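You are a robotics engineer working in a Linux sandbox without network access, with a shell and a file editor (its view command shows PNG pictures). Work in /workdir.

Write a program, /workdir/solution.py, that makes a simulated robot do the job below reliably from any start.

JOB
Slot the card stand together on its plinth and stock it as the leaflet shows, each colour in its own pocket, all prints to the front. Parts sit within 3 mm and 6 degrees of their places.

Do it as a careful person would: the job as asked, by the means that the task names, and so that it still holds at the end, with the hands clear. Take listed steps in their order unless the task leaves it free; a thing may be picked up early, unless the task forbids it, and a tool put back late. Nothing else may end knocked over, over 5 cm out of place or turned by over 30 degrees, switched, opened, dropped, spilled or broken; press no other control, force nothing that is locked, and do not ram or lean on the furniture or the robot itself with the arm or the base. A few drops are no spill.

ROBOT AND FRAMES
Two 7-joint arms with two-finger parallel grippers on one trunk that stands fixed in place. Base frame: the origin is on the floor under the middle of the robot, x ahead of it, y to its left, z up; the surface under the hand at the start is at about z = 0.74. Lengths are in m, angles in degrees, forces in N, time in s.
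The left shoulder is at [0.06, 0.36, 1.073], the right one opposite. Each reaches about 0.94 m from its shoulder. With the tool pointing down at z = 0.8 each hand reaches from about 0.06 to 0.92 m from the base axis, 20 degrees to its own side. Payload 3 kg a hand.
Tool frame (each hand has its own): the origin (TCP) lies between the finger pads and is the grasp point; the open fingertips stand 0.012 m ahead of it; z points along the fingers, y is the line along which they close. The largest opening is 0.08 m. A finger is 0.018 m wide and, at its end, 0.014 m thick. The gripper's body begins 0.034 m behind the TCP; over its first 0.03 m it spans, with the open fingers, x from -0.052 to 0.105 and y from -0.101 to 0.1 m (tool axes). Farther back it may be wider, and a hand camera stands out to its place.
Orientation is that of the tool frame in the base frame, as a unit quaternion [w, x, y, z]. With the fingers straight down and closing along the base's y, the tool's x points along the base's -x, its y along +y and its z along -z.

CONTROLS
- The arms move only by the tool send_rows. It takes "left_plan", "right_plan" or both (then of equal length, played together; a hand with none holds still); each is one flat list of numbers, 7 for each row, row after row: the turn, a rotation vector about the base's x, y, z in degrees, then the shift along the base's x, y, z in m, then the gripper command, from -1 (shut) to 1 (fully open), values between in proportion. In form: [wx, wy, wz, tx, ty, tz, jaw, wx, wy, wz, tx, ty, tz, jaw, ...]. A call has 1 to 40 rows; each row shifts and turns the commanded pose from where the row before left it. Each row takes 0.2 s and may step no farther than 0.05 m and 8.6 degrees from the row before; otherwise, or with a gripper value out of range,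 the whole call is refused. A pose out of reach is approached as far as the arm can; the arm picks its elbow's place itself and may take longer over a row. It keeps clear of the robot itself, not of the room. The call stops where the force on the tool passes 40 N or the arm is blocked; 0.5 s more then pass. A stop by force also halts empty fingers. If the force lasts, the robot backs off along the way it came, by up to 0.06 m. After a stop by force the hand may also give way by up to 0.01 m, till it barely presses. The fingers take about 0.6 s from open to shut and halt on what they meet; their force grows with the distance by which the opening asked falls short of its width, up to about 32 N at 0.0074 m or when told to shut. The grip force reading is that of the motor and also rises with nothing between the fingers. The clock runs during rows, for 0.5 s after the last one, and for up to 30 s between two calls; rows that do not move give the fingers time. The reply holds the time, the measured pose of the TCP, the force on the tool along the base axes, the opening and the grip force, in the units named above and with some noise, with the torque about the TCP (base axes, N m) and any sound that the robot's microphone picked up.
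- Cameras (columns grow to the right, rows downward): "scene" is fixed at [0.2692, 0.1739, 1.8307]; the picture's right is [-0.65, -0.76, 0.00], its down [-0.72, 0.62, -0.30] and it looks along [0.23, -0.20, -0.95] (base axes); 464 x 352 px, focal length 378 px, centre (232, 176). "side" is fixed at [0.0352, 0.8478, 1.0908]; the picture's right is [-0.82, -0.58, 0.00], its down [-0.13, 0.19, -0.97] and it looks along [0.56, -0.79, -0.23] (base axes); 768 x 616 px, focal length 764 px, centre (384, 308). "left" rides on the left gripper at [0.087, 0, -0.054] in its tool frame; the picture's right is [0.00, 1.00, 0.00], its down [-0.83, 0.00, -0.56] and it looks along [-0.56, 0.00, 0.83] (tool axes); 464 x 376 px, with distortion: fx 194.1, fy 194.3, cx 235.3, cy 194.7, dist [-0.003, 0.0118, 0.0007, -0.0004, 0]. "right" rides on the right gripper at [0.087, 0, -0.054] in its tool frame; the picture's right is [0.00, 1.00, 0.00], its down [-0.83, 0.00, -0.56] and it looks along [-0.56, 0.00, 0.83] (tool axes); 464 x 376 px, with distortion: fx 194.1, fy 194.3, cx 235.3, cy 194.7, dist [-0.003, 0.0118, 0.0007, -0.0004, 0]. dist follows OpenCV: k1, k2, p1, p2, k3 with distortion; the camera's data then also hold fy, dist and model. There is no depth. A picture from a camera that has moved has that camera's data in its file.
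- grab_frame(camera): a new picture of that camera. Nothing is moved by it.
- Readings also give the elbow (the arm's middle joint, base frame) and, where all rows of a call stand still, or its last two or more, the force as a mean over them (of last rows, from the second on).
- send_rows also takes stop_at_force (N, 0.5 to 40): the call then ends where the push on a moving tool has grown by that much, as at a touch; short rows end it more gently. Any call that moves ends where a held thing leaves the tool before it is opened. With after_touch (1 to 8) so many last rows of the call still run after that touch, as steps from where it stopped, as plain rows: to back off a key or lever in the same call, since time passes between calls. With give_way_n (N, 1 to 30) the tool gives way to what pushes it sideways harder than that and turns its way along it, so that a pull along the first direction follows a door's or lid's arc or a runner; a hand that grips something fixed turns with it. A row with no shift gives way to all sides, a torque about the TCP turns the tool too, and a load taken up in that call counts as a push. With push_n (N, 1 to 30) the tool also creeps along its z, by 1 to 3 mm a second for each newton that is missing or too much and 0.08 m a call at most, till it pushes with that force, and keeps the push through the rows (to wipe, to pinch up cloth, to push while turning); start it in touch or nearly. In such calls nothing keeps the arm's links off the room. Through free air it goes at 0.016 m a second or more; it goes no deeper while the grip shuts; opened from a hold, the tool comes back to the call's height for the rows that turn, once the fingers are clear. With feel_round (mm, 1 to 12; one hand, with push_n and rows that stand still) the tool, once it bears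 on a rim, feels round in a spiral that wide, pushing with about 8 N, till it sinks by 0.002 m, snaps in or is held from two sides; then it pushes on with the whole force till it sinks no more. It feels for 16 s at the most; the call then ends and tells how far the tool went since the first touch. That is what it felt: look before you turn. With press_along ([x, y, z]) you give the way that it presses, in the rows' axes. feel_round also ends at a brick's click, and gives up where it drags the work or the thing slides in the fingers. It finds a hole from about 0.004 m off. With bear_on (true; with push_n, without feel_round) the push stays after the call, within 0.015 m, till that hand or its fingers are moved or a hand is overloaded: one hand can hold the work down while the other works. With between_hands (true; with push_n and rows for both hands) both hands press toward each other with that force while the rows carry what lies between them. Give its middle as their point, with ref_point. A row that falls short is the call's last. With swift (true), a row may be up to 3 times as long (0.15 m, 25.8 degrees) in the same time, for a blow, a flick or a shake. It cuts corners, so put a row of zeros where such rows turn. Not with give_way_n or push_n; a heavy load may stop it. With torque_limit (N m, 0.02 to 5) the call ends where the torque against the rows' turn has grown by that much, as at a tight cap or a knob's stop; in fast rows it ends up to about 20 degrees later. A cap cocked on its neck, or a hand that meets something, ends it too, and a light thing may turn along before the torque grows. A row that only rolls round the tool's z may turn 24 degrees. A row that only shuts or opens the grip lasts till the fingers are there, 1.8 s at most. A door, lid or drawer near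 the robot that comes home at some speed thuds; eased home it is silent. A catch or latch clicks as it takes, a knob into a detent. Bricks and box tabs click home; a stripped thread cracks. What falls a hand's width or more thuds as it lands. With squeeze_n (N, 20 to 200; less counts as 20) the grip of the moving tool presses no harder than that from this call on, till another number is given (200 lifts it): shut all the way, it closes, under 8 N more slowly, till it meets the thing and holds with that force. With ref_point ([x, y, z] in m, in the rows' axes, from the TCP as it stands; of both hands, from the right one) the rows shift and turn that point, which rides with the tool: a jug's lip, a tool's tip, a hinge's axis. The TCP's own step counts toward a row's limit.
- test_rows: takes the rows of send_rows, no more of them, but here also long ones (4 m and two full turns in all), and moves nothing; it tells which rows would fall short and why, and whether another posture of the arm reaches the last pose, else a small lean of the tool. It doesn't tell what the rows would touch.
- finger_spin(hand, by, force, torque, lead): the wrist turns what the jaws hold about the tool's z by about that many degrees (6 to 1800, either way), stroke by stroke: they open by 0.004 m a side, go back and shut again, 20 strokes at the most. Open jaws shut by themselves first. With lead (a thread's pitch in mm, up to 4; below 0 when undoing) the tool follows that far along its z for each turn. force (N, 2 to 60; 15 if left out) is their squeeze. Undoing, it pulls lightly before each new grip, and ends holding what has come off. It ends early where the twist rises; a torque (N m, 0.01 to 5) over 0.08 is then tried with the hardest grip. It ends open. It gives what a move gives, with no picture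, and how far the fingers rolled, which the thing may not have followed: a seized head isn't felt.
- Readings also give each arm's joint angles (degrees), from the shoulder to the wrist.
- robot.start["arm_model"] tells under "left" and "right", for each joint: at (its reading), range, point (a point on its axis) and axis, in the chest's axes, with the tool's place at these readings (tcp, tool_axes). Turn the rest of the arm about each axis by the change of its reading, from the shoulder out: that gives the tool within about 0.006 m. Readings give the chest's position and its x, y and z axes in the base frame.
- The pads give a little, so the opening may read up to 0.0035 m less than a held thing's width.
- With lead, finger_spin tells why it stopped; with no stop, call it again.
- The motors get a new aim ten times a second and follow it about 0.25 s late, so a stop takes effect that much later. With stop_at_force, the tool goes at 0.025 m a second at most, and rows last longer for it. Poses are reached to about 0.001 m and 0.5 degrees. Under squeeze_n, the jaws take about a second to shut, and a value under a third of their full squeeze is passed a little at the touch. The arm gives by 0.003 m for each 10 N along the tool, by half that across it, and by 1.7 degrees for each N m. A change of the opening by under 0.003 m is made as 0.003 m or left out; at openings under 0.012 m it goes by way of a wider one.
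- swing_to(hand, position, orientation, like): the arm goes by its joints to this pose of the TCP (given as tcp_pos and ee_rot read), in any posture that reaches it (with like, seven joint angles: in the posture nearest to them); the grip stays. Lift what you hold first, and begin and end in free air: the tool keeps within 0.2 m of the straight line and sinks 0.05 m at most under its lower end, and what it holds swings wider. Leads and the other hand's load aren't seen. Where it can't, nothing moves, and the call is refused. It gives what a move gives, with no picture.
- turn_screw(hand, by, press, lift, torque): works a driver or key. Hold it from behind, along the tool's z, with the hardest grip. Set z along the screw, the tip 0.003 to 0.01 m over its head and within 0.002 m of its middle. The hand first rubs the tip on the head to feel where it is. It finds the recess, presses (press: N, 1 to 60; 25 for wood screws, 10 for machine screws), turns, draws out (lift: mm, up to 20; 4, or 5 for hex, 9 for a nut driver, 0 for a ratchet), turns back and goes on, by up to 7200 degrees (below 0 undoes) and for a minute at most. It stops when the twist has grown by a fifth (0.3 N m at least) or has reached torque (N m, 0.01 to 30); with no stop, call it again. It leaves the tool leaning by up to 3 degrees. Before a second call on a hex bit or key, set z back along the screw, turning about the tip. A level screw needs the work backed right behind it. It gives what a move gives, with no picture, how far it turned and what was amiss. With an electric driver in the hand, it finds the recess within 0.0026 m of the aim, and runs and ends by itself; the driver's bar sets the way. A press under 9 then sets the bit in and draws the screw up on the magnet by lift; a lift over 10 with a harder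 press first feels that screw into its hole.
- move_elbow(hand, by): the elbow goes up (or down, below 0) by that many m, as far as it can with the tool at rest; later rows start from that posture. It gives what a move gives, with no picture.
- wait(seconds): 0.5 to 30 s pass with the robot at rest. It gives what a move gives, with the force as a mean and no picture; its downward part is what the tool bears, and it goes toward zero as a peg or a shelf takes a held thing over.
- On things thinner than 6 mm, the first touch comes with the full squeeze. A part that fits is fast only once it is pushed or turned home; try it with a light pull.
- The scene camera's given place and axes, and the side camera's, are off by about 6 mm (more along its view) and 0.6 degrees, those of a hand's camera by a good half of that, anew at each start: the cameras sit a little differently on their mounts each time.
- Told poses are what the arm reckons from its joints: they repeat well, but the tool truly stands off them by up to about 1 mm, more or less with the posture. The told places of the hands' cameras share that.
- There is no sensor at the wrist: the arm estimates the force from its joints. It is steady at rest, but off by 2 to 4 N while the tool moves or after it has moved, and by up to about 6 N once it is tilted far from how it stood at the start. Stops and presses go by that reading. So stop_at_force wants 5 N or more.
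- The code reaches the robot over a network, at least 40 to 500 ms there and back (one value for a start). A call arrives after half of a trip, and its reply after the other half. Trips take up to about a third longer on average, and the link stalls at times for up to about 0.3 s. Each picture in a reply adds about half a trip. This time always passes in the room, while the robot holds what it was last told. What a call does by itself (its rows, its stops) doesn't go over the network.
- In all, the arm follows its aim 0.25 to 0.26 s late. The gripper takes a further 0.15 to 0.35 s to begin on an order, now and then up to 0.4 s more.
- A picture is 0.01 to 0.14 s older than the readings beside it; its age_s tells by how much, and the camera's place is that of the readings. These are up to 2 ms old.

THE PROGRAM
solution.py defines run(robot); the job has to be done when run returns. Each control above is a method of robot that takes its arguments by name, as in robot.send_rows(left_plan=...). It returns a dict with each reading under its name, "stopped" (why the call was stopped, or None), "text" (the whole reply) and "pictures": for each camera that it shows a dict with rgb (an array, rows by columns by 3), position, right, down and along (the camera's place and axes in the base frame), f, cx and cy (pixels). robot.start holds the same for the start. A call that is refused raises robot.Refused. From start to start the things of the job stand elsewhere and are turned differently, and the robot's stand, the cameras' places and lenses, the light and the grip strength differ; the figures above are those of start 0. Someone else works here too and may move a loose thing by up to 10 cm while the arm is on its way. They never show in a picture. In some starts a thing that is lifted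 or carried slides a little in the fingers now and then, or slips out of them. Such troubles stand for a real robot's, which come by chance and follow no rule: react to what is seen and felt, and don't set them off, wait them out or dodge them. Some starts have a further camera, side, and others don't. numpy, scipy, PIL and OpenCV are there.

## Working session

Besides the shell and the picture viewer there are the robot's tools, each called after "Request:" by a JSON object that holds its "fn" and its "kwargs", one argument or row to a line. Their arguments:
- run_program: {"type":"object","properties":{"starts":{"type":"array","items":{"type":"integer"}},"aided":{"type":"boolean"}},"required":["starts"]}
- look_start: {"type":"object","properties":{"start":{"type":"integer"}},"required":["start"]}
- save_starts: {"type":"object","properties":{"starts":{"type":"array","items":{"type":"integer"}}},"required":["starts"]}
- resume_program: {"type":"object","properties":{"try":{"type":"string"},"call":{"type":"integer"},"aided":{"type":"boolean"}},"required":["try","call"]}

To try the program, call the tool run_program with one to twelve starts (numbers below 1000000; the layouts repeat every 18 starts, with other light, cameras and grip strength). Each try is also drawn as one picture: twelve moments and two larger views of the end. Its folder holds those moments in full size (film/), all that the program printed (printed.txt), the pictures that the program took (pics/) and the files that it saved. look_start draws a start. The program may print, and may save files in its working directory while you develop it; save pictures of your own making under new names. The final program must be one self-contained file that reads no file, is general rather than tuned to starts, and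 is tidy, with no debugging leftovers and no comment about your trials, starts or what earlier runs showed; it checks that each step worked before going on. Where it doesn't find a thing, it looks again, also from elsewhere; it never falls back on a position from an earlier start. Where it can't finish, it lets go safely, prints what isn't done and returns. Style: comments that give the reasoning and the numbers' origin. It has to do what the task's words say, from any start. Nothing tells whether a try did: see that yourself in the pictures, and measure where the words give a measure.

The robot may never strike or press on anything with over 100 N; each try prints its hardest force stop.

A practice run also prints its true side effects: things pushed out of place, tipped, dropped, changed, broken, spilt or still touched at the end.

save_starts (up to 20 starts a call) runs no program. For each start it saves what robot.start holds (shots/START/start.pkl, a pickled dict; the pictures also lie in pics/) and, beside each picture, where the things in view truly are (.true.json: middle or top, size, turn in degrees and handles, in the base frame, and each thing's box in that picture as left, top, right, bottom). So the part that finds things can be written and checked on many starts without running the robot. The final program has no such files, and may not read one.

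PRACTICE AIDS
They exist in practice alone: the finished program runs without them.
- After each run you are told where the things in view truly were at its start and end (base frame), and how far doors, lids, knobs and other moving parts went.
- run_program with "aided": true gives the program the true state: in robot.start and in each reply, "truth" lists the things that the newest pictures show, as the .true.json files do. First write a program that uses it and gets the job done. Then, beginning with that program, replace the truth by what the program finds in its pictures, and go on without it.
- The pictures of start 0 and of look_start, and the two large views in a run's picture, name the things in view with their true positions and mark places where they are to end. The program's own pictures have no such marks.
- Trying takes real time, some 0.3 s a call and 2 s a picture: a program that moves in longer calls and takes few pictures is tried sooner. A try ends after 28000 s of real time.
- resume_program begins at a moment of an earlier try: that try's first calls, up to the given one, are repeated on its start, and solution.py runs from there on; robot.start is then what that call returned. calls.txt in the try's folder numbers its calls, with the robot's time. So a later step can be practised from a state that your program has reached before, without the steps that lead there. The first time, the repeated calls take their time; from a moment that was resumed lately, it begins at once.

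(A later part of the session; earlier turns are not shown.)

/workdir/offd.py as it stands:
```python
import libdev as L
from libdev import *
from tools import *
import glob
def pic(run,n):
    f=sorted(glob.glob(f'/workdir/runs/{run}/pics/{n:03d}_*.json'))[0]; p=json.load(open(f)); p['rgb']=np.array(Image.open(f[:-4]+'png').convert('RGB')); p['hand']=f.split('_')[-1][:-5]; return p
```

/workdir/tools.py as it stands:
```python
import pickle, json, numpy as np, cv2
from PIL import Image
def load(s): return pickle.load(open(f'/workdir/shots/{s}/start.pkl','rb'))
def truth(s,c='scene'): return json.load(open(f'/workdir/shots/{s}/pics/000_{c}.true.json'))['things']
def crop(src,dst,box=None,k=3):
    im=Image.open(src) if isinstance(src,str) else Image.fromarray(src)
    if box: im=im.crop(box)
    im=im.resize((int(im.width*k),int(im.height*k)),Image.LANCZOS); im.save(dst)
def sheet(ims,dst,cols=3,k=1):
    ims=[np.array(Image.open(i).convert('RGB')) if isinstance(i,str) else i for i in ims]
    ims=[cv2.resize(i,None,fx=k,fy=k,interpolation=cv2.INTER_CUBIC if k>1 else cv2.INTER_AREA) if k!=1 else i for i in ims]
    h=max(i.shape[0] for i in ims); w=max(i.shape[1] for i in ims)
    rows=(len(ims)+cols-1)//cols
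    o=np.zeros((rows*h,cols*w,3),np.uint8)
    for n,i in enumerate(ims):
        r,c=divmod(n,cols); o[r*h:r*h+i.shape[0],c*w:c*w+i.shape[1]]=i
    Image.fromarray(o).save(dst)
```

```bash
cd /workdir && cat src/e_find.py
```

```text
# ---------------------------------------------------------------- finding things by their colours

def merits(*wanted, worth=1.0, **special):
    """What a pixel of each kind says for a surface of the wanted kinds. The ground speaks against
    it; the colour of some other thing says nothing, since that thing may stand in front."""
    table = dict.fromkeys(NAMES, 0.0)
    table.update(white=-1, pale=-0.7, brown=-1, mat=-1, other=-0.5, dark=-0.3)
    if "brown" in wanted or "white" in wanted:
        table.update(wood=-0.3)
    if "wood" in wanted or "white" in wanted:
        table.update(pale=worth / 2)  # overexposed wood, or white in warm light
    table.update(dict.fromkeys(wanted, worth), **special)
    return tuple(table.values())


class Pattern:
    """Surface points with their area normals, and the merits that hold at each."""

    def __init__(self, *patches):
        self.points = np.concatenate([p for p, _, _ in patches]).astype(np.float32)
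        self.normals = np.concatenate([n for _, n, _ in patches]).astype(np.float32)
        self.tables = tuple(dict.fromkeys(table for _, _, table in patches))
        self.layer = np.concatenate([np.full(len(p), self.tables.index(table)) for p, _, table in patches])


def pattern_of(thing, pitch):
    points, normals = thing.shape.skin(pitch)
    if thing.colour == "white":  # the table is white too, so it counts in full only on darker ground
        return Pattern((points, normals, merits("white", worth=0.2, print=1)))
    if thing.shape is not PACK:
        return Pattern((points, normals, merits(thing.colour)))
    # The label is 64 x 86 mm, white with flowers in the pack's colour. White counts for it only
    # where the colour frames it ("print"), or the table would be taken for a label.
    front = normals[:, 1] < 0
    label = front & (abs(points[:, 0]) < 32 * MM) & (abs(points[:, 2]) < 43 * MM)
    tables = (merits(thing.colour, print=-0.2), merits(thing.colour, print=0.6, white=-0.5, pale=-0.4),
              merits(thing.colour, worth=0.5, print=1, white=-0.1, pale=-0.1, brown=-0.6))
    return Pattern(*[(points[part], normals[part], table)
                     for part, table in zip((~front, front & ~label, label), tables)])


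def flat_patch(boxes, pitch, table, cut=()):
    """The face y = 0 of boxes on the leaflet, given as [x0, x1, z0, z1] in mm."""
    points, normals = Shape(*[[[a, b, 0, 1, c, d] for a, b, c, d in rows] for rows in (boxes, cut)]).skin(pitch)
    front = normals[:, 1] < 0
    return points[front], normals[front], table


def leaflet_pattern():
    """The bottom row of the leaflet: the finished stand on the left, the map on the right."""
    plan, cells, stand = [63, 141, 11, 80], [70, 133, 29, 69], [-122, -82, 22, 68]
    return Pattern(flat_patch([plan], 7, merits("wood", worth=2), [cells]),
                   flat_patch([cells], 7, merits(*PACK_COLOURS, worth=3)),
                   flat_patch([stand], 10, merits(*PACK_COLOURS, "wood", "teal", "dark", "mat", "brown")),
                   flat_patch([[-200, 200, 5, 90]], 16, merits("white", worth=0.3), [plan, [-140, -65, 5, 90]]))


def rack_pattern(parts):
    """The base's bare rim, and the top 20 mm of each part, which its neighbours do not hide."""
    points, normals = RACK.skin(16)
    rim = (normals[:, 2] > 0) & ((abs(points[:, 0]) > 0.1) | (points[:, 1] < -0.1))
    patches = [(points[rim], normals[rim], merits("brown"))]
    for part in parts:
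        points, normals = part.shape.skin(20)
        top = points[:, 2] > part.shape.high[2] - (60 if part.shape is CHEEK else 20) * MM
        patches.append((put(part.local, points[top]), normals[top] @ part.local[:3, :3].T, merits(part.colour)))
    return Pattern(*patches)


class Evidence:
    """Views in which the robot and the things already known no longer count."""

    def __init__(self, views, known=(), colour=None):
        self.views, self.kinds, self.maps = views, [], {}
        for view in views:
            kinds, robot = view.kinds.copy(), view.cover(view.robot)
            for thing in known:
                own = view.shows(thing.colour, "white", "pale", "other", "dark") | (thing.shape is LEAFLET)
                kinds[view.cover(Solids([(thing.shape.hull, thing.T)])) & own] = HIDDEN
            if colour in PACK_COLOURS:
                framed = self._framed((kinds == NAMES.index(colour)) & ~robot)
                kinds[framed & ~view.shows(*PACK_COLOURS, "mat")] = NAMES.index("print")
            elif colour == "white":
                framed = self._framed(view.shows("mat")) | self._framed(view.shows("brown"))
                kinds[framed & view.shows("white", "pale") & (kinds != HIDDEN)] = NAMES.index("print")
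            kinds[robot] = HIDDEN
            self.kinds.append(kinds)

    @staticmethod
    def _framed(mask):
        """The convex hulls of the mask's patches, with gaps of up to 6 pixels bridged."""
        framed = np.zeros(mask.shape, np.uint8)
        count, patches = cv2.connectedComponents(cv2.dilate(np.uint8(mask), np.ones((7, 7))))
        for i in np.nonzero(np.bincount(patches[mask], minlength=count) > 40)[0]:
            cv2.fillConvexPoly(framed, cv2.convexHull(cv2.findNonZero(np.uint8(mask & (patches == i)))), 1)
        return framed > 0

    def match(self, pattern, poses, blur):
        """For each pose, the area (m2) that bears the pattern out, less the area against it."""
        key = pattern.tables, blur
        if key not in self.maps:
            self.maps.clear()  # they are large, so only the latest are kept
            self.maps[key] = [np.stack([cv2.GaussianBlur(np.float32(table)[kinds], (0, 0), blur)
                                        for table in pattern.tables]) for kinds in self.kinds]
        gain = np.zeros(len(poses))
        for view, layers in zip(self.views, self.maps[key]):
            C = (view.base.T @ poses).astype(np.float32)
            points = C[:, :3, :3] @ pattern.points.T + C[:, :3, 3:]
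            facing = -((C[:, :3, :3] @ pattern.normals.T) * points).sum(1) / np.sqrt((points ** 2).sum(1))
            depth = np.maximum(points[:, 2], 0.01)
            u, v = [(points[:, a] / depth * view.focal[a] + view.centre[a] + 0.5).astype(np.int32) for a in (0, 1)]
            inside = (u >= 0) & (u < view.size[0]) & (v >= 0) & (v < view.size[1]) & (facing > 0)
            gain += (layers[pattern.layer, v * inside, u * inside] * facing * inside).sum(1)
        return gain

    def share(self, pattern, T):
        """Of the area that says something, the net share for the pattern; and that area per view."""
        either = copy.copy(pattern)
        either.tables = tuple(tuple(map(abs, table)) for table in pattern.tables)
        area = self.match(either, T[None], 0.7)[0]
        return self.match(pattern, T[None], 0.7)[0] / max(area, 1e-9), area / len(self.views)

    def likely_places(self, colours, region, height, count):
        """Places in the region ((x0, x1), (y0, y1)) where most views show one of the colours."""
        lattice = np.insert(grid(region, 0.015), 2, height, axis=2)
        places = lattice.reshape(-1, 3)
        heat, sights = np.zeros(len(places)), np.full(len(places), 1.5)  # one view alone proves little
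        for view, kinds in zip(self.views, self.kinds):
            masks = np.stack([np.isin(kinds, [NAMES.index(c) for c in colours]), kinds != HIDDEN], 2)
            found = cv2.remap(cv2.GaussianBlur(np.float32(masks), (0, 0), 7),
                              np.float32(view.project(lattice)), None, cv2.INTER_NEAREST)
            heat += np.sqrt(found[..., 0].ravel())
            sights += found[..., 1].ravel()
        return places[np.argsort(-heat / sights)[:count]]

    def climb(self, pattern, poses, wander, blurs, keep, loose=None, ceiling=0):
        """The best few of the poses, each moved by trial and error to where it matches best.
        `wander` is the spread of the first trials, about the base axes. A `loose` shape rests
        with its lowest corner between the table and the ceiling (m) over it."""
        random = np.random.default_rng(0)
        for blur in blurs:
            gain = np.concatenate([self.match(pattern, poses[i:i + 1000], blur) for i in range(0, len(poses), 1000)])
            poses = poses[np.argsort(-gain)[:keep]]
            for shrink in (1, 0.8, 0.6, 0.5):
                moves = from_twist(random.normal(size=(len(poses), 16, 6)) * wander * shrink * blur / blurs[0]
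                                   * (random.random((len(poses), 16, 6)) < 0.6) * (np.arange(16) > 0)[:, None])
                trials = np.repeat(poses[:, None], 16, 1)
                trials[..., :3, :3] = moves[..., :3, :3] @ trials[..., :3, :3]
                trials[..., :3, 3] += moves[..., :3, 3]
                if loose:
                    foot = (trials[..., 2, :3] @ loose.corners.T).min(-1) + trials[..., 2, 3] - TABLE
                    trials[..., 2, 3] += np.clip(foot, 0, ceiling) - foot
                gain = self.match(pattern, trials.reshape(-1, 4, 4), blur).reshape(-1, 16)
                poses = trials[np.arange(len(poses)), gain.argmax(1)]
            keep = max(keep // 2, 2)
        return poses[np.argsort(-gain.max(1))]


def grid(region, pitch):
    return np.stack(np.meshgrid(*[np.arange(a, b, pitch) for a, b in region]), -1)


def every_way(places, rests, yaws):
    """Poses for all places, ways to rest (poses over a place on the ground) and yaws."""
    turned = np.array([turn("z", yaw) @ rest for rest in rests for yaw in yaws])
    poses = np.tile(turned, (len(places), 1, 1, 1))
    poses[..., :2, 3] += places[:, None, :2]
    poses[..., 2, 3] += TABLE
    return poses.reshape(-1, 4, 4)


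def resting(shape, *turns):
    """The shape, turned in these ways, on the ground with its middle over the origin."""
    out = []
    for T in turns:
        corners = put(T, shape.corners)
        out.append(pose(-np.r_[put(T, shape.middle)[:2], corners[:, 2].min()]) @ T)
    return out


class Scene:
    """All things of the job, with their poses as far as they are known."""

    REGION = ((0.2, 0.92), (-0.66, 0.62))  # the table within the arms' reach

    def __init__(self):
        self.plinth = Thing("plinth", PLINTH, "wood")
        self.leaflet = Thing("leaflet", LEAFLET, "white")
        self.rack, self.tray = Thing("rack", RACK, "brown"), Thing("tray", TRAY, "brown")
        self.cheeks = [Thing(f"cheek {i + 1}", CHEEK, "wood") for i in range(2)]
        self.boards = [Thing(f"board {i + 1}", shape, colour)
                       for i, (shape, colour) in enumerate(zip(BOARDS, ("teal", "white", "white", "teal")))]
        self.sign = Thing("price sign", SIGN, "dark")
        self.shelves = [Thing(f"shelf {i + 1}", SHELF, "wood") for i in range(3)]
        self.packs = [Thing(f"{colour} pack", PACK, colour) for colour in PACK_COLOURS]
        self.racked = [self.sign, *self.boards, *self.cheeks]  # as the rack holds them
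        self.things = [self.plinth, self.leaflet, self.rack, self.tray, *self.racked, *self.shelves, *self.packs]

    def known(self, *but):
        return [thing for thing in self.things if thing.local is not None and thing not in but]

    def family(self, thing):
        """The thing and all that rides on it."""
        return [part for part in self.known() if thing in part.chain]

    def find_plinth(self, views):
        evidence, plinth = Evidence(views, self.known(self.plinth)), self.plinth
        places = evidence.likely_places(["wood", "pale"], self.REGION, TABLE + 0.016, 150)
        starts = every_way(places, resting(PLINTH, np.eye(4)), range(-180, 0, 30))
        best = evidence.climb(pattern_of(plinth, 16), starts, spread((12, 12, 0), (0, 0, 8)), (5, 2.5, 1.2), 8)[0]
        if evidence.share(pattern_of(plinth, 16), best)[0] < 0.5:
            return False
        # Its outline is nearly square; only the slots tell which side is the front.
        trials = []
        for yaw in (0, 90, 180, 270):
            plinth.local = best @ turn("z", yaw)
            sight = fit(views, [plinth], {plinth: spread((8, 8, 0), (0, 0, 5))}, self.known(), (6, 4, 3, 2))
            trials.append((sight[plinth][0], yaw, plinth.local))
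        plinth.local = max(trials)[2]
        return True

    def find_base(self, base, views):
        """Looks for the plinth or the rack, with what is on it, within 0.12 m of where it was."""
        before, family, patches = base.T, self.family(base), []
        for part in family:
            T, (points, normals) = inv(before) @ part.T, part.shape.skin(18)
            # The parts hide one another, so the colour of any of them will do.
            patches.append((put(T, points), normals @ T[:3, :3].T, merits(part.colour, white=0, pale=0)))
        starts = every_way(grid(before[:2, 3:] + [-0.12, 0.13], 0.02).reshape(-1, 2), resting(base.shape, np.eye(4)),
                           heading(before) + np.arange(-36, 37, 12))
        rough = Evidence(views, self.known(*family)).climb(
            Pattern(*patches), starts, spread((8, 8, 0), (0, 0, 5)), (5, 2.5, 1.2), 8)[0]
        trials = [(0.55, before)]
        # A fit may take one rim of a 5 mm edge for the other, so it is begun from either side too.
        for base.local in (before, rough, rough @ shift(y=4), rough @ shift(y=-4)):
            sight = fit(views, family, {base: spread((8, 8, 0), (0, 0, 4))}, self.known(), (6, 4, 3, 2, 1.5))
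            trials.append((share_of(sight.values()), base.local))
        base.local = max(trials, key=lambda trial: trial[0])[1]
        return base.local is not before

    def find_leaflet(self, views):
        evidence, pattern = Evidence(views, self.known(self.leaflet)), leaflet_pattern()
        # It stands on a ledge 4 mm high; the starts have the map's middle over their place.
        lean = turn("x", -30)
        rest = pose(-put(lean, np.array([102, 0, 45]) * MM) * [1, 1, 0] + [0, 0, 4 * MM]) @ lean
        places = evidence.likely_places(PACK_COLOURS + ("wood",), ((0.55, 1.05), (-0.6, 0.5)), TABLE + 0.043, 400)
        starts = every_way(places, [rest], (-110, -90, -70))
        for _ in range(4):
            best = evidence.climb(pattern, starts, spread((6, 6, 0), (0, 0, 2.5)), (3, 2, 1, 0.7), 12)[0]
            colours = self._map_colours(evidence, best).sum(0)
            # A pack that stands there looks much like the map, but has one colour only.
            if evidence.share(pattern, best)[0] > 0.5 and (colours > 0.03 * colours.sum()).sum() >= 4:
                self.leaflet.local = best
                return True
            starts = starts[np.linalg.norm(starts[:, :2, 3] - best[:2, 3], axis=1) > 0.05]
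        return False

    @staticmethod
    def _map_colours(evidence, leaflet):
        """How much of each pack colour (columns) shows in each of the map's cells (rows)."""
        areas = np.zeros((6, 6))
        for (i, (x, z)), (j, colour) in itertools.product(enumerate(MAP_CELLS), enumerate(PACK_COLOURS)):
            only = tuple(float(name == colour) for name in NAMES)
            cell = Pattern(flat_patch([[x - 11, x + 11, z - 3, z + 3]], 3, only))
            areas[i, j] = evidence.match(cell, leaflet[None], 0.7)[0]
        return areas

    def read_map(self, views):
        """The packs in the order of the map's cells, or None if the views leave a doubt."""
        areas = self._map_colours(Evidence(views, self.known(self.leaflet)), self.leaflet.T)
        order = areas.argmax(1)
        clear = len(set(order)) == 6 and (areas.max(1) > 0.6 * areas.sum(1)).all()
        return [self.packs[j] for j in order] if clear else None

    def find_rack(self, views):
        evidence, rack = Evidence(views, self.known(self.rack, *self.racked)), self.rack
        for i, part in enumerate(self.racked):  # 45 mm apart, the cheeks' tall ends to the right
            part.parent, part.local = rack, shift(0, 45 * (i - 3), 8) @ turn("z", -90 * (part.shape is CHEEK))
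        pattern = rack_pattern(self.racked)
        # Floor and carpet share its colours, so every place is tried.
        starts = every_way(grid(self.REGION, 0.025).reshape(-1, 2), resting(RACK, np.eye(4)), range(-150, -29, 15))
        rack.local = evidence.climb(pattern, starts, spread((10, 10, 0), (0, 0, 5)), (5, 3, 1.5, 0.7), 16)[0]
        shown = [rack, *self.racked]
        sight = fit(views, shown, {rack: spread((5, 5, 1), (0, 0, 2))}, self.known(), (4, 3, 2, 1.5))
        found = np.median([share for share, _ in sight.values()]) > 0.5
        if not found:
            for thing in shown:
                thing.local, thing.parent = None, None
        return found

    def find_tray(self, views):
        evidence, pattern = Evidence(views, self.known(self.tray)), pattern_of(self.tray, 22)
        # The floor is brown too, so the search keeps to where the shelves and packs lie.
        middle = np.median([thing.T[:2, 3] for thing in self.shelves + self.packs if thing.local is not None], 0)
        places = evidence.likely_places(["brown"], middle[:, None] + [-0.15, 0.15], TABLE + 0.008, 150)
        starts = every_way(places, resting(TRAY, np.eye(4)), range(-180, 0, 30))
        self.tray.local = evidence.climb(pattern, starts, spread((15, 15, 0), (0, 0, 6)), (6, 3, 1.5), 8)[0]
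        fit(views, [self.tray], {self.tray: spread((10, 10, 0), (0, 0, 3))}, self.known(), (8, 5, 3, 2))

    def find_loose(self, thing, views, region=REGION, heights=(0.02, 0.06)):
        """Looks for a part that stands, leans or lies in the region, with its middle near one of
        these heights over the table; says whether it is there."""
        others, shape = self.known(thing, self.tray, self.rack), thing.shape
        across = "y" if shape is CHEEK else "x"
        leans = (0, 90, -90, 40, -40) if thing in self.racked else (0, 90, -90)
        rests = resting(shape, *[turn(across, lean) for lean in leans], *[turn("y", 90)] * (shape is PACK))
        coarse, fine, middle = pattern_of(thing, 16), pattern_of(thing, 7), pose(shape.middle)
        ceiling, before = max(heights) - 0.044, (thing.local, thing.parent)
        for _ in range(3):
            evidence, starts = Evidence(views, others, thing.colour), []
            for height in heights:
                places = evidence.likely_places([thing.colour, "print"][thing.colour == "white":], region,
                                                TABLE + height, 35)
                poses = every_way(places, rests, range(0, 360, 20))
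                poses[:, 2, 3] += np.clip(TABLE + height - (poses @ middle)[:, 2, 3], 4 * MM, ceiling - 8 * MM)
                starts.append(poses)
            rough = evidence.climb(coarse, np.concatenate(starts), spread((7, 7, 3), (5, 5, 9)), (4, 3), 24,
                                   shape, ceiling)[:6]
            both_ways = np.concatenate([rough, rough @ middle @ turn("z", 180) @ inv(middle)])
            thing.parent = None
            thing.local = evidence.climb(fine, both_ways, spread(2.5, 3), (2, 1.3, 0.7), 6, shape, ceiling)[0]
            edges, count = fit(views, [thing], {thing: spread(4, 5)}, self.known(), (3, 2, 1.5, 1.5))[thing]
            # In its true pose a part bears out well over half of its area and of its edges.
            if evidence.share(fine, thing.T)[0] > 0.4 and edges > 0.5 and count > 25:
                return True
            others.append(copy.copy(thing))  # something else of that colour: look past it
        thing.local, thing.parent = before
        return False

    def colour_fits(self, thing, views):
        """Edges alone can be found in wood grain too; this asks whether the colour is there."""
        evidence = Evidence(views, self.known(thing, self.tray, self.rack), thing.colour)
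        return evidence.share(pattern_of(thing, 7), thing.T)[0] > -0.3

    def read_print(self, pack, views):
        """Turns a pack's frame so that its print is on the right face and the right way up,
        as far as the views show that."""
        if self._label(pack, views, 12.2) > self._label(pack, views, -12.2):
            pack.local, pack.read = pack.local @ turn("z", 180), False
        top, bottom = [self._writing(pack, views, end) for end in (1, -1)]
        if not pack.read and abs(top - bottom) > 0.028 and max(top, bottom) >= 0.05:
            pack.local, pack.read = pack.local @ turn("y", 180 * (bottom > top)), True

    def _colours(self, pack, marks, view):
        """The colours at marks (mm) on a face of a pack, which of them are in sight, and how many
        pixels a mm makes there, as the mean of both ways across the face."""
        marks = np.array(marks) * MM
        sight = put(inv(pack.T), view.eye) - marks.mean(0)
        facing = max(sight[1] * np.sign(marks[0, 1]), 0) / np.linalg.norm(sight)
        marks = put(pack.T, marks)
        at, hidden = view.project(marks), solids_of(self.known(pack)).hide(marks, view.eye)
        seen = (at > 2).all(1) & (at < np.array(view.size) - 3).all(1) & ~hidden & ~view.robot.hide(marks, view.eye)
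        colours = cv2.remap(view.rgb, np.float32(at[None]), None, cv2.INTER_LINEAR)[0] / view.cast + 1
        return colours, seen, view.focal[0] * MM / np.linalg.norm(sight) * np.sqrt(facing)

    def _label(self, pack, views, y):
        """How much the views speak for a label on this face. In any light, the least of red, green
        and blue is over 0.8 of the greatest on a label, and under 0.7 on plain card."""
        marks, votes = [[x, y, z] for x in range(-26, 27, 13) for z in range(-36, 37, 12)], 0
        for colours, seen, sharpness in (self._colours(pack, marks, view) for view in views):
            if seen.sum() >= 8 and sharpness > 0.35:
                paleness = np.percentile(colours[seen].min(1) / colours[seen].max(1), 60)
                votes += np.clip(paleness - 0.75, -0.1, 0.1) * sharpness ** 2
        return votes

    def _writing(self, pack, views, end):
        """How much darker the label is 34 mm from its middle than just above and below. The greeting
        makes that 0.08 to 0.3 at the top; beside the stems it is 0.02 at most. Unseen counts as 0.05."""
        marks = [[x, -12.2, end * z] for z in (25.5, 32.5, 35, 40.5) for x in np.r_[-18:-8:1.5, 9:19:1.5]]
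        best = 0.55, 0.05
        for colours, seen, sharpness in (self._colours(pack, marks, view) for view in views):
            if seen.all() and sharpness > best[0]:
                rows = colours.reshape(4, -1).mean(1)
                best = sharpness, 1 - rows[1:3].sum() / rows[::3].sum()
        return best[1]
```

```bash
cd /workdir && cat t35.py && echo ------- && cat x7.py && echo ------ && cat t32.py && echo ------ && cat devlib.py && cat x4.py && cat x6.py
```

```text
from offd import *
import glob,re
L.note=lambda *a:None
def samp(S,t,V):
    P,N=t.shape.skin(5); out=[]
    for v in V:
        Q=put(t.T,P+np.sign(N)*.3*MM); face=((N@t.T[:3,:3].T)*(v.eye-Q)).sum(1)/np.linalg.norm(N,axis=1)/np.linalg.norm(v.eye-Q,axis=1); at=v.project(Q).round().astype(int)
        ok=(face>.15)&(at>=0).all(1)&(at<v.size).all(1)&~solids_of(S.known(t)).hide(Q,v.eye)&~v.robot.hide(Q,v.eye)
        out+=[(v.kinds[y,x],(v.rgb[y,x]/255/np.median(v.mount.casts,0)).max()) for x,y in at[ok]]
    o=np.array(out).reshape(-1,2); c=np.bincount(o[:,0].astype(int),minlength=len(NAMES))/max(len(o),1)
    return len(o),{NAMES[i]:round(float(c[i]),2) for i in np.argsort(-c)[:2]},np.percentile(o[:,1],[30,70]).round(2) if len(o) else 0
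for d in sorted(glob.glob('runs/02[37]_*')):
    F=sorted(glob.glob(d+'/s*_m_pricesign.pkl'))
    if len(F)<3: continue
    J,V=unsnap(F[-1]); J2,V2=unsnap(sorted(glob.glob(d+'/s*_i_pricesign.pkl'))[0]); print(d[-2:],*samp(J.scene,J.scene.sign,V),'| rack',*samp(J2.scene,J2.scene.sign,V2))
-------
import glob
def pinch(J,t,arm,G,width,play,tilt,name):
    S=J.scene; T=t.T@G
    J.travel(arm,back(T,40),T); arm.jaws(min(width+play,80))
    hit=arm.line(back(T,-3),step=3,stop_at_force=6); note('hit',hit,mm(inv(T)@arm.tool))
    if hit: arm.line(back(arm.aim,0.5))
    v0=J.shoot(arm); i0=ov(v0,[t],2,S.known())
    arm.width=width; arm.jaws(0,squeeze_n=200); note('GAP',name,arm.gap,'want',width)
    t.attach(arm); arm.line(raised(arm.aim,40),step=10); arm.line(raised(arm.aim,80),step=20); note('GAP',arm.gap)
    ims=[i0]
    for k in range(3):
        v=J.shoot(arm); b=t.local; fit([v],[t],{t:spread(3,4)},S.known(),(8,6,4,3,2)); note('INHAND',mm(inv(b)@t.local),arm.gap)
        if k!=1: ims.append(ov(v,[t],2,S.known()))
        if k==0: arm.line(arm.aim@tilt,step=20)
        if k==1: J.robot.wait(seconds=20)
    cv2.imwrite(f'p_{name}.jpg',np.hstack([i[250:,130:800] for i in ims])[...,::-1])
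    arm.line(raised(T,100),step=30); arm.line(raised(T,10),step=20); arm.line(raised(T,1),step=3,stop_at_force=6); arm.jaws(min(width+play,80)); t.attach(None); arm.line(back(arm.aim,60))
def best(J,t,arm,Gs):
    Gs=[g for g in Gs if (t.T@g)[2,2]<-.6 and J.obstacles(t).clearance(PALM,t.T@g)[0]>.002]
    if not Gs: raise Trouble('no room')
    r=arm.model.solve([t.T@g for g in Gs])[1]
    room=J.obstacles(t).clearance(PALM,[t.T@g for g in Gs]); note('room',room*1e3,r); return Gs[np.argmax(np.minimum(r,40)+1000*np.minimum(room,.008)*10)]
def run(robot):
    rb=Rb(robot); J,_=unsnap('/workdir/runs/024_start6/s0171_flat.pkl',rb); J.readings.update(robot.start); S=J.scene; arm=J.left
    for a in J.arms: a.aim=a.tool
    for t,n in ((S.boards[0],145),(S.cheeks[1],157),(S.boards[1],165)):
        J2,V=unsnap(f'/workdir/runs/024_start6/s{n:04d}_about.pkl'); t2=[x for x in J2.scene.things if x.name==t.name][0]; place=put(t.last,t.shape.middle)
        J2.scene.find_loose(t2,V,place[:2,None]+[-.16,.16],(0.02,0.06,0.1,0.15)); t.local=t2.T
    Rb.n=171
    def tryit(t,Gs,w,play,name):
        try: J.inspect(t,arm); pinch(J,t,arm,best(J,t,arm,Gs),w,play,turn('y',35),name)
        except Trouble as e: note('FAIL',name,e); J.recover()
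    phi=30; p=2.4
    n=np.array([np.cos(phi*DEG),0,np.sin(phi*DEG)]); tt=np.array([-n[2],0,n[0]]); K=np.array([72.9,0,0]); z1=(25.1*n[2]+p)/n[0]
    a,b=K@n,np.array([98,0,z1])@n; c=(a+b)/2*n+(K@tt+p-9)*tt
    d=20
    tryit(S.boards[1],[turn('z',m)@shift(98-d/2+6.36,0,88-d/2+6.36)@turn('y',45)@turn('x',s)@shift(z=10.5)@turn('z',90+f)@DOWN for m in (0,180) for s in (90,-90) for f in (0,180)],d*1.414,14,'corner')
    tryit(S.boards[0],[turn('z',m)@shift(*c)@turn('y',-phi)@turn('x',s)@shift(z=10.5)@turn('z',90+f)@DOWN for m in (0,180) for s in (90,-90) for f in (0,180)],b-a,30,'notch')
    tryit(S.boards[0],[shift(x,0,29)@turn('x',s)@shift(z=10.5)@turn('z',f)@DOWN for x in (86,-86) for s in (90,-90) for f in (0,180)],58,14,'low')
    tryit(S.cheeks[1],[shift(0,44.45,80)@turn('y',s*90)@shift(z=12.9)@turn('y',-s*30)@turn('z',f)@DOWN for s in (1,-1) for f in (0,180)],47.1,14,'cheek')
------
from offd import *
import glob
L.note=lambda *a:None
J,_=unsnap(sorted(glob.glob('runs/027_start53/s0399_rec.pkl'))[0]); S=J.scene; arm=J.right; t=S.sign
print(J.left.tool[:3,3],arm.joints/DEG, J.room_to_things(arm,arm.joints,J.obstacles()), J.room_between(arm,arm.joints[None],J.left.joints))
tools=J.viewpoints(arm,outline(t),.2); print(len(tools),tools[:6,:3,3])
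for T in list(tools[:3])+[J.ready(arm)]:
    q,r=arm.model.solve(T); print(r,q/DEG,J._route(arm,T,q[0]) is not None, J.room_between(arm,q,J.left.joints))
q,r=J.left.model.solve(J.parking[J.left]); print('park left',J._route(J.left,J.parking[J.left],q[0]) is not None, J.room_to_things(J.left,J.left.joints,J.obstacles()),J.left.joints/DEG)
q,r=J.left.model.solve(J.ready(J.left)); print('ready left',J._route(J.left,J.ready(J.left),q[0]) is not None)
print(J.left.model.solve([raised(J.left.aim,l) for l in (0,25,55,90,130,180,240)],J.left.joints)[1], J.room_between(J.left,J.left.model.solve([raised(J.left.aim,l) for l in (0,25,55,90,130,180,240)],J.left.joints)[0],arm.joints))
------
# dev only: appended to the program by build.py; logging, snapshots, resume
import sys; sys.path.insert(0,"/workdir")
import pickle, time, os, sys, traceback
np.set_printoptions(precision=2,suppress=True,linewidth=200)
LOG=open('log.txt','a')
def note(*a):
    print(f'[{Rb.n}]',*a,file=LOG,flush=True)
class Rb:
    n=0; truth=None
    def __init__(s,r): s.r=r; s.start=r.start; s.Refused=r.Refused; Rb.truth=r.start.get('truth')
    def __getattr__(s,k):
        if k.startswith('__'): raise AttributeError(k)
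        f=getattr(s.r,k)
        def g(**kw):
            Rb.n+=1
            try: rp=f(**kw)
            except s.Refused as e: note('  REFUSED',k,e); raise
            Rb.truth=rp.get('truth',Rb.truth)
            if k!='grab_frame':
                h=kw.get('hand') or ('left' if 'left_plan' in kw else 'right')
                o={a:b for a,b in kw.items() if not a.endswith('_plan') and a not in('hand','position','orientation','like')}
                extra=[f'{a}:{b}' for a,b in rp.items() if not a.startswith(('left_','right_','chest')) and 'joints allow' not in a and a not in('time_s','text','pictures','truth','stopped')]
                note('  ',k[:5],h[0],len(kw.get(h+'_plan',[]))//7,o or '','t',rp['time_s'],np.round(np.array(rp[h+'_tcp_pos'])*1e3,1),'F',rp[h+'_ft_force'],'gap',round(rp[h+'_finger_gap']*1e3,1),(rp['stopped'] or '')[:150],*extra)
            return rp
        return g
def ov(v,things,k=2,scene=None):
    im=cv2.resize(np.clip(v.rgb,0,255).astype(np.uint8),None,fx=k,fy=k,interpolation=cv2.INTER_CUBIC); S=solids_of(scene or things)
    for t in things:
        P=v.edge_samples(t,S).points
        for u in v.project(put(t.T,P)):
            x,y=np.round((u+.5)*k-.5).astype(int); im[y,x:x+2]=(255,0,255)
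    return im
def save_ov(tag,views,things,scene=None,k=2):
    cv2.imwrite(f'o{Rb.n:04d}_{tag}.jpg',np.hstack([ov(v,things,k,scene) for v in views])[...,::-1],[cv2.IMWRITE_JPEG_QUALITY,92])
def strip(job,f):
    r=job.robot; job.robot=None
    for a in job.arms: a.robot=None
    job.readings.pop('pictures',None)
    try: f()
    finally:
        job.robot=r
        for a in job.arms: a.robot=r
class Pk(pickle.Pickler):
    def persistent_id(s,o):
        if isinstance(o,Shape):
            return next((i for i,x in enumerate(SHAPES) if x is o),None)
        if isinstance(o,type) and globals().get(o.__name__) is o and o.__module__==__name__: return o.__name__
class Un(pickle.Unpickler):
    def persistent_load(s,i): return SHAPES[i] if isinstance(i,int) else globals()[i]
SHAPES=[PLINTH,CHEEK,SIGN,SHELF,PACK,RACK,TRAY,LEAFLET,*BOARDS]
def snap(job,tag,extra=None):
    def f():
        with open(f's{Rb.n:04d}_{tag}.pkl','wb') as o: Pk(o).dump((job,extra))
    strip(job,f)
def unsnap(path,robot=None):
    job,extra=Un(open(path,'rb')).load(); job.robot=robot
    for a in job.arms: a.robot=robot
    Rb.n=int(os.path.basename(path)[1:5])
    return job,extra
_fit=fit
def fit(views,shown,free,scene,reaches=(4,3,2,1.5,1.5)):
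    b={l:l.local for l in free}; r=_fit(views,shown,free,scene,reaches)
    if sum(c for _,c in r.values())>0: note('    fit',len(views),' '.join(f'{t.name}:{s:.2f}/{int(c)}' for t,(s,c) in r.items()),'|',' '.join(f'{getattr(l,"name",type(l).__name__)}{np.round(to_twist(inv(b[l])@l.local)/np.r_[[MM]*3,[DEG]*3],2)}' for l in list(free)[:3]))
    return r
import copy as _copy
_View_init=View.__init__
def _vi(s,picture,mount,robot): _View_init(s,picture,mount,robot); s.picture=picture
View.__init__=_vi
def _vget(s): return {k:v for k,v in s.__dict__.items() if k not in('rgb','light')}
def _vset(s,d):
    m=Mount(); _View_init(s,d['picture'],m,d['robot']); s.__dict__.update(d)
View.__getstate__=_vget; View.__setstate__=_vset
def mm(T): return to_twist(T)/np.r_[[MM]*3,[DEG]*3]
def wrap(cls,name,before=None,after=None):
    f=getattr(cls,name)
    def g(s,*a,**k):
        if before: before(s,*a,**k)
        try: r=f(s,*a,**k)
        except Trouble as e:
            if not getattr(e,'seen',0): e.seen=1; note('TROUBLE in',name,':',e)
            raise
        if after: after(s,r,*a,**k)
        return r
    setattr(cls,name,g)
def tag(t): return t.name.replace(' ','')
def _meas(s,V,t,arms):
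    P=s.scene.plinth; L=inv(P.T)@t.T; g=min((x@turn('z',y) for x in seats() for y in (0,180)),key=lambda x:np.linalg.norm((x[:2,3]-L[:2,3]))*3+abs(x[2,3]-L[2,3])*.02+apart(x,L)[1]*.01)
    if getattr(s,'cur',None) is not None: g=min((s.cur@turn('z',y) for y in (0,180)),key=lambda x:apart(x,L)[1])
    note('   REL',t.name,mm(inv(s.cur if getattr(s,'cur',None) is not None else g)@L@inv(g)@(s.cur if getattr(s,'cur',None) is not None else g)),'eye',put(inv(P.T),V[-1].eye)*1e3)
    snap(s,'m_'+tag(t),V)
def _adv(s,t,seat): s.cur=seat; note('ADVANCE',t.name); snap(s,'adv_'+tag(t))
wrap(Hands,'measure',after=_meas)
wrap(Job,'advance',before=_adv)
wrap(Watch,'inspect',before=lambda s,t,a:note('  inspect',t.name,a.name),after=lambda s,V,t,a:snap(s,'i_'+tag(t),V))
wrap(Watch,'search',before=lambda s,t:note('  SEARCH',t.name))
wrap(Hands,'pick',before=lambda s,t,m,V:note('  pick',t.name,m.arm.name,'cost %.1f w %d open %d'%(m.cost,m.grasp.width,m.opening),'at',m.grasp.T[:3,3]*1e3,'dir',m.grasp.T[:3,2],'lean',(t.T@m.grasp.T)[:3,2]))
wrap(Hands,'set_down',before=lambda s,t,m:note('  SETDOWN',t.name,m.goal[:3,3],m.goal[2,:3]))
wrap(Hands,'insert'); wrap(Hands,'heights',after=lambda s,r,*a:note('  heights',r))
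wrap(Scene,'_writing',after=lambda s,r,p,V,z:note('    writing',p.name,z,round(r,2)))
wrap(Hands,'recover',before=lambda s:(note('RECOVER'),snap(s,'rec')))
wrap(Planner,'next_move'); wrap(Planner,'aside',after=lambda s,r,t,*w:note('  aside',t.name,bool(r))); 
_bg=Watch.best_guess
def bg(s,t,V,*a):
    global note
    b=t.local; n=note; note=lambda *a:None
    try: _bg(s,t,V,*a)
    finally: note=n
    d=mm(inv(b)@t.local)
    if abs(d).max()>2.5: note('  RIVAL',t.name,d)
Watch.best_guess=bg
_fl=Scene.find_loose
def fl(s,t,V,*a,**k):
    r=_fl(s,t,V,*a,**k); note('   FIND',t.name,r,(put(t.T,t.shape.middle)*1e3,t.T[2,:3]) if r else ''); return r
Scene.find_loose=fl
wrap(Watch,'survey',after=lambda s,V,y:snap(s,'survey',V))
wrap(Watch,'look_about',after=lambda s,V,*a:snap(s,'about',V))
wrap(Watch,'read_label',after=lambda s,V,p,*a:note('  LABEL',p.name,p.read,len(V),p.T[2,2].round(1)))
wrap(Hands,'tap_in',before=lambda s,t,taps,d:note('  TAPS',t.name,round(d,1)))
wrap(Hands,'post_watcher',after=lambda s,r,*a:len(r)==2 or note('  NOWATCHER'))
wrap(Job,'misplaced',after=lambda s,r:(note('MISPLACED',[t.name for t,_ in r]),snap(s,'end')))
wrap(Job,'install'); wrap(Watch,'search_base',before=lambda s,b:note('  SEARCH base',b.name))
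_run=run
def run(robot):
    t0=time.time()
    try: _run(Rb(robot))
    except Exception as e: note(traceback.format_exc()); print('EXC',repr(e)[:100])
    note('END',time.time()-t0)
def lay(J,t,goal,tilt,axis):
    """dev: stand the part at goal tilted, let it topple"""
    S=J.scene; arm=J.left
    mv=[m for m in J.moves(arm,t,t.T,[goal],J.obstacles(t))][0]
    V=J.inspect(t,arm); J.pick(t,mv,V)
    G=raised(goal@turn(axis,tilt),3)@inv(t.local)
    J.travel(arm,raised(G,20),G); arm.line(G,step=5)
    arm.jaws(80); t.attach(None); arm.line(back(arm.aim,60),step=15); J.lose(t)
def run(robot):
    J=Job(Rb(robot)); J.survey(0); S=J.scene; P=S.plinth.T; R=S.rack.T
    lay(J,S.sign,P@shift(-40,-60,0),20,'x')
    lay(J,S.boards[0],P@shift(0,10,0),-15,'x')
    lay(J,S.cheeks[1],pose([0.36,0.05,0.742])@turn('z',200),15,'y')
    lay(J,S.boards[1],R@shift(0,-52,28),15,'x')
    for t in (S.sign,S.boards[0],S.cheeks[1],S.boards[1]):
        for d in (0.3,0.22): J.look_about(put(t.last,t.shape.middle),d)
    snap(J,'flat')
```

```bash
cd /workdir; cat smoke.py; cat build.py; cat t28.py
```

```text
# kinematic dry run: ideal robot, ideal sight; exercises travel, planner and the job's control flow
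from offd import *
import sys,time
OUT=[]; L.note=lambda *a:OUT.append(' '.join(map(str,a))); L.snap=lambda *a:None
class Dry:
    class Refused(Exception): pass
    def __init__(s,n): s.start=load(n); s.n=0
    def st(s,a,T,q):
        x,y,z,w=Rotation.from_matrix(T[:3,:3]).as_quat(); h=a.name; s.n+=1
        return {h+'_tcp_pos':T[:3,3],h+'_ee_rot':[w,x,y,z],h+'_joint angles':q/DEG,h+'_finger_gap':max(a.opening,a.width*(a.opening==0))*MM,'stopped':None}
    def send_rows(s,left_plan=None,right_plan=None,**k):
        touch=0; a=s.J.left if left_plan else s.J.right; T=a.aim
        q,re=a.model.solve(T,a.joints); r=s.st(a,T,q[0]); a.aim=T
        if touch: r['stopped']='as much as was asked'
        if re[0]<0: r['out of reach']=1; OUT.append('OUT OF REACH')
        return r
    def swing_to(s,hand,position,orientation,like):
        a=getattr(s.J,hand); w,x,y,z=orientation
        return s.st(a,pose(position,Rotation.from_quat([x,y,z,w]).as_matrix()),np.array(like)*DEG)
Hands.lower=staticmethod(lambda arm,tool:arm.line(tool) or True)
class V0:
    def __init__(s,arm): s.eye=put(arm.tool,CAMERA[:3,3]); s.stand=Link(np.eye(4))
L.fit=lambda views,shown,free,scene,reaches=0:{t:(1,100) for t in shown}
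Cell.shoot=lambda s,arm:V0(arm); Scene.read_print=lambda s,p,V:setattr(p,'read',p.read or p.T[2,1]<.5); Scene.colour_fits=lambda *a:True
for n in eval(sys.argv[1]) if len(sys.argv)>1 else [0]:
    R=Dry(n); J=R.J=Job(R); S=J.scene; t0=time.time(); OUT.clear(); P=pickle.load(open(f'/workdir/data/s{n}.pkl','rb'))
    try:
        J.unseen=270; J.sweep(0)
        for t in S.things: t.local=P.get(t.name)
        for t in S.racked: t.attach(S.rack)
        for p in S.packs:
            if p.T[2,2]<-.9: p.local=p.local@turn('y',180)
        J.unseen=0; J.stock=[S.packs[i] for i in (0,2,4,1,3,5)]
        for st in J.steps(): J.install(*st); J.done.append(st)
        assert not J.misplaced(); J.stand_clear()
        res='ok'
    except Trouble as e: res='FAIL '+str(e)
    print(n,res,R.n,'calls',[o.split()[1] for o in OUT if 'SETDOWN' in o],[o[8:60] for o in OUT if 'TROUBLE' in o or 'OUT OF' in o][:4],round(time.time()-t0),flush=True)
    open(f'/workdir/v/smoke{n}.txt','w').write('\n'.join(OUT))
import sys,glob
src='\n\n\n'.join(open(f).read().strip('\n') for f in sorted(glob.glob('/workdir/src/[a-z]_*.py')))+'\n'
open('/workdir/lib.py','w').write(src)
dev=open('/workdir/devlib.py').read()
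open('/workdir/libdev.py','w').write(src+dev.replace("open('log.txt','a')","sys.stdout"))
if len(sys.argv)>1: src+='\n\n'+dev+open(sys.argv[1]).read()
open('/workdir/solution.py','w').write(src)
from offd import *
import sys,time
N=L.note; L.note=lambda *a:None
fs=sorted(glob.glob('runs/024_start6/s*_about.pkl')); ims=[]
for i,f in enumerate(fs):
    J,V=unsnap(f); S=J.scene; t=(S.sign,S.boards[0],S.cheeks[1],S.boards[1])[i//2]; place=put(t.last,t.shape.middle); t0=time.time()
    r=S.find_loose(t,V,place[:2,None]+[-.16,.16],(0.02,0.06,0.1,0.15))
    print(t.name,r,(put(t.T,t.shape.middle)*1e3,t.T[2,:3]) if r else '',round(time.time()-t0))
    if i%2: ims.append(ov(V[0],[t],1,S.known()) if r else V[0].rgb.clip(0,255).astype(np.uint8))
cv2.imwrite('v/a.png',np.vstack([np.hstack(ims[:2]),np.hstack(ims[2:])])[...,::-1])
```

```bash
cd /workdir && python build.py x4.py && cat offd.py && python t35.py 2>&1 | tail -30; ls runs | tail -30; df -h /workdir | tail -1
```

```text
import libdev as L
from libdev import *
from tools import *
import glob
def pic(run,n):
    f=sorted(glob.glob(f'/workdir/runs/{run}/pics/{n:03d}_*.json'))[0]; p=json.load(open(f)); p['rgb']=np.array(Image.open(f[:-4]+'png').convert('RGB')); p['hand']=f.split('_')[-1][:-5]; return p
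36 37 {'white': 0.81, 'dark': 0.19} [0.36 0.38] | rack 150 {'dark': 0.71, 'brown': 0.18} [0.2  0.27]
38 247 {'dark': 0.9, 'white': 0.05} [0.11 0.17] | rack 150 {'dark': 0.61, 'brown': 0.2} [0.18 0.28]
40 37 {'dark': 0.59, 'white': 0.41} [0.31 0.36] | rack 150 {'dark': 0.54, 'brown': 0.28} [0.18 0.32]
44 73 {'dark': 0.92, 'wood': 0.08} [0.04 0.09] | rack 150 {'dark': 0.83, 'brown': 0.13} [0.13 0.15]
45 225 {'dark': 0.89, 'white': 0.11} [0.12 0.19] | rack 150 {'dark': 0.75, 'brown': 0.16} [0.13 0.16]
46 142 {'dark': 0.93, 'white': 0.06} [0.12 0.2 ] | rack 150 {'dark': 0.79, 'brown': 0.11} [0.11 0.13]
48 247 {'dark': 0.96, 'brown': 0.02} [0.06 0.12] | rack 159 {'dark': 0.61, 'brown': 0.25} [0.19 0.29]
49 37 {'white': 0.57, 'dark': 0.35} [0.33 0.48] | rack 150 {'dark': 0.64, 'white': 0.21} [0.18 0.3 ]
50 127 {'dark': 0.89, 'white': 0.1} [0.16 0.19] | rack 150 {'dark': 0.75, 'brown': 0.15} [0.23 0.26]
51 247 {'dark': 0.85, 'white': 0.15} [0.14 0.22] | rack 150 {'dark': 0.59, 'white': 0.21} [0.19 0.29]
52 37 {'dark': 0.38, 'wood': 0.27} [0.26 0.66] | rack 150 {'dark': 0.78, 'brown': 0.12} [0.15 0.23]
54 142 {'dark': 0.87, 'white': 0.11} [0.09 0.24] | rack 150 {'dark': 0.64, 'brown': 0.21} [0.17 0.27]
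55 174 {'dark': 0.68, 'white': 0.11} [0.26 0.27] | rack 300 {'dark': 0.73, 'brown': 0.17} [0.14 0.22]
56 136 {'dark': 0.87, 'white': 0.11} [0.15 0.22] | rack 150 {'dark': 0.53, 'white': 0.29} [0.23 0.37]
57 247 {'dark': 0.82, 'white': 0.09} [0.12 0.21] | rack 150 {'dark': 0.84, 'brown': 0.13} [0.15 0.17]
58 97 {'dark': 0.98, 'brown': 0.01} [0.07 0.27] | rack 150 {'dark': 0.62, 'brown': 0.26} [0.16 0.28]
59 37 {'dark': 0.92, 'white': 0.08} [0.28 0.3 ] | rack 150 {'dark': 0.87, 'brown': 0.13} [0.12 0.14]
60 142 {'dark': 0.96, 'wood': 0.03} [0.06 0.21] | rack 150 {'dark': 0.83, 'brown': 0.13} [0.11 0.13]
61 111 {'dark': 0.86, 'teal': 0.14} [0.06 0.2 ] | rack 159 {'dark': 0.65, 'brown': 0.28} [0.13 0.21]
022_start35
022_start39
022_start41
023_start36
023_start37
023_start38
023_start40
023_start42
023_start43
023_start44
023_start45
023_start46
023_start47
023_start48
023_start49
024_start6
025_start6
026_start6
027_start50
027_start51
027_start52
027_start53
027_start54
027_start55
027_start56
027_start57
027_start58
027_start59
027_start60
027_start61
/dev/vda        252G  9.2G   72G  12% /
```

```bash
cd /workdir && for d in runs/027_* runs/023_*; do echo -n "${d: -2}: "; awk '/inspect price sign/{f=1} f&&/fit [0-9] price sign/{match($0,/price sign:[0-9.]+\/[0-9]+/); printf "%s ", substr($0,RSTART+11,RLENGTH-11); f=0}' $d/log.txt; echo; done; for p in cheek board shelf pack; do echo -n "$p: "; cat runs/027_*/log.txt | awk -v p=$p '$0~"inspect .*"p{f=1} f&&/fit [0-9] /{match($0,/:[0-9.]+\//); print substr($0,RSTART+1,RLENGTH-2); f=0}' | sort -n | awk '{a[NR]=$1} END{print NR, a[1],a[2],a[3],a[4],a[5],a[6],a[7],a[8],a[int(NR/2)]}'; done
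```

```text
50: 0.98/56 
51: 0.88/49 1.00/50 
52: 1.00/48 
53: 0.98/58 
54: 1.00/48 
55: 0.55/40 0.57/46 
56: 0.88/56 
57: 1.00/53 
58: 1.00/32 
59: 1.00/46 0.69/115 
60: 0.97/59 
61: 0.96/52 0.84/135 
36: 0.90/48 
37: 
38: 0.94/54 
40: 0.98/53 
42: 
43: 
44: 0.98/57 1.00/99 0.55/95 
45: 0.98/51 0.75/91 
46: 1.00/47 
47: 
48: 0.84/49 
49: 1.00/41 0.65/54 
cheek: 25 0.91 0.91 0.92 0.92 0.92 0.94 0.94 0.95 0.96
board: 49 0.60 0.81 0.88 0.89 0.90 0.90 0.90 0.91 0.99
shelf: 36 0.78 0.84 0.84 0.85 0.86 0.89 0.89 0.89 0.94
pack: 81 0.24 0.48 0.69 0.70 0.77 0.77 0.82 0.83 0.95
```

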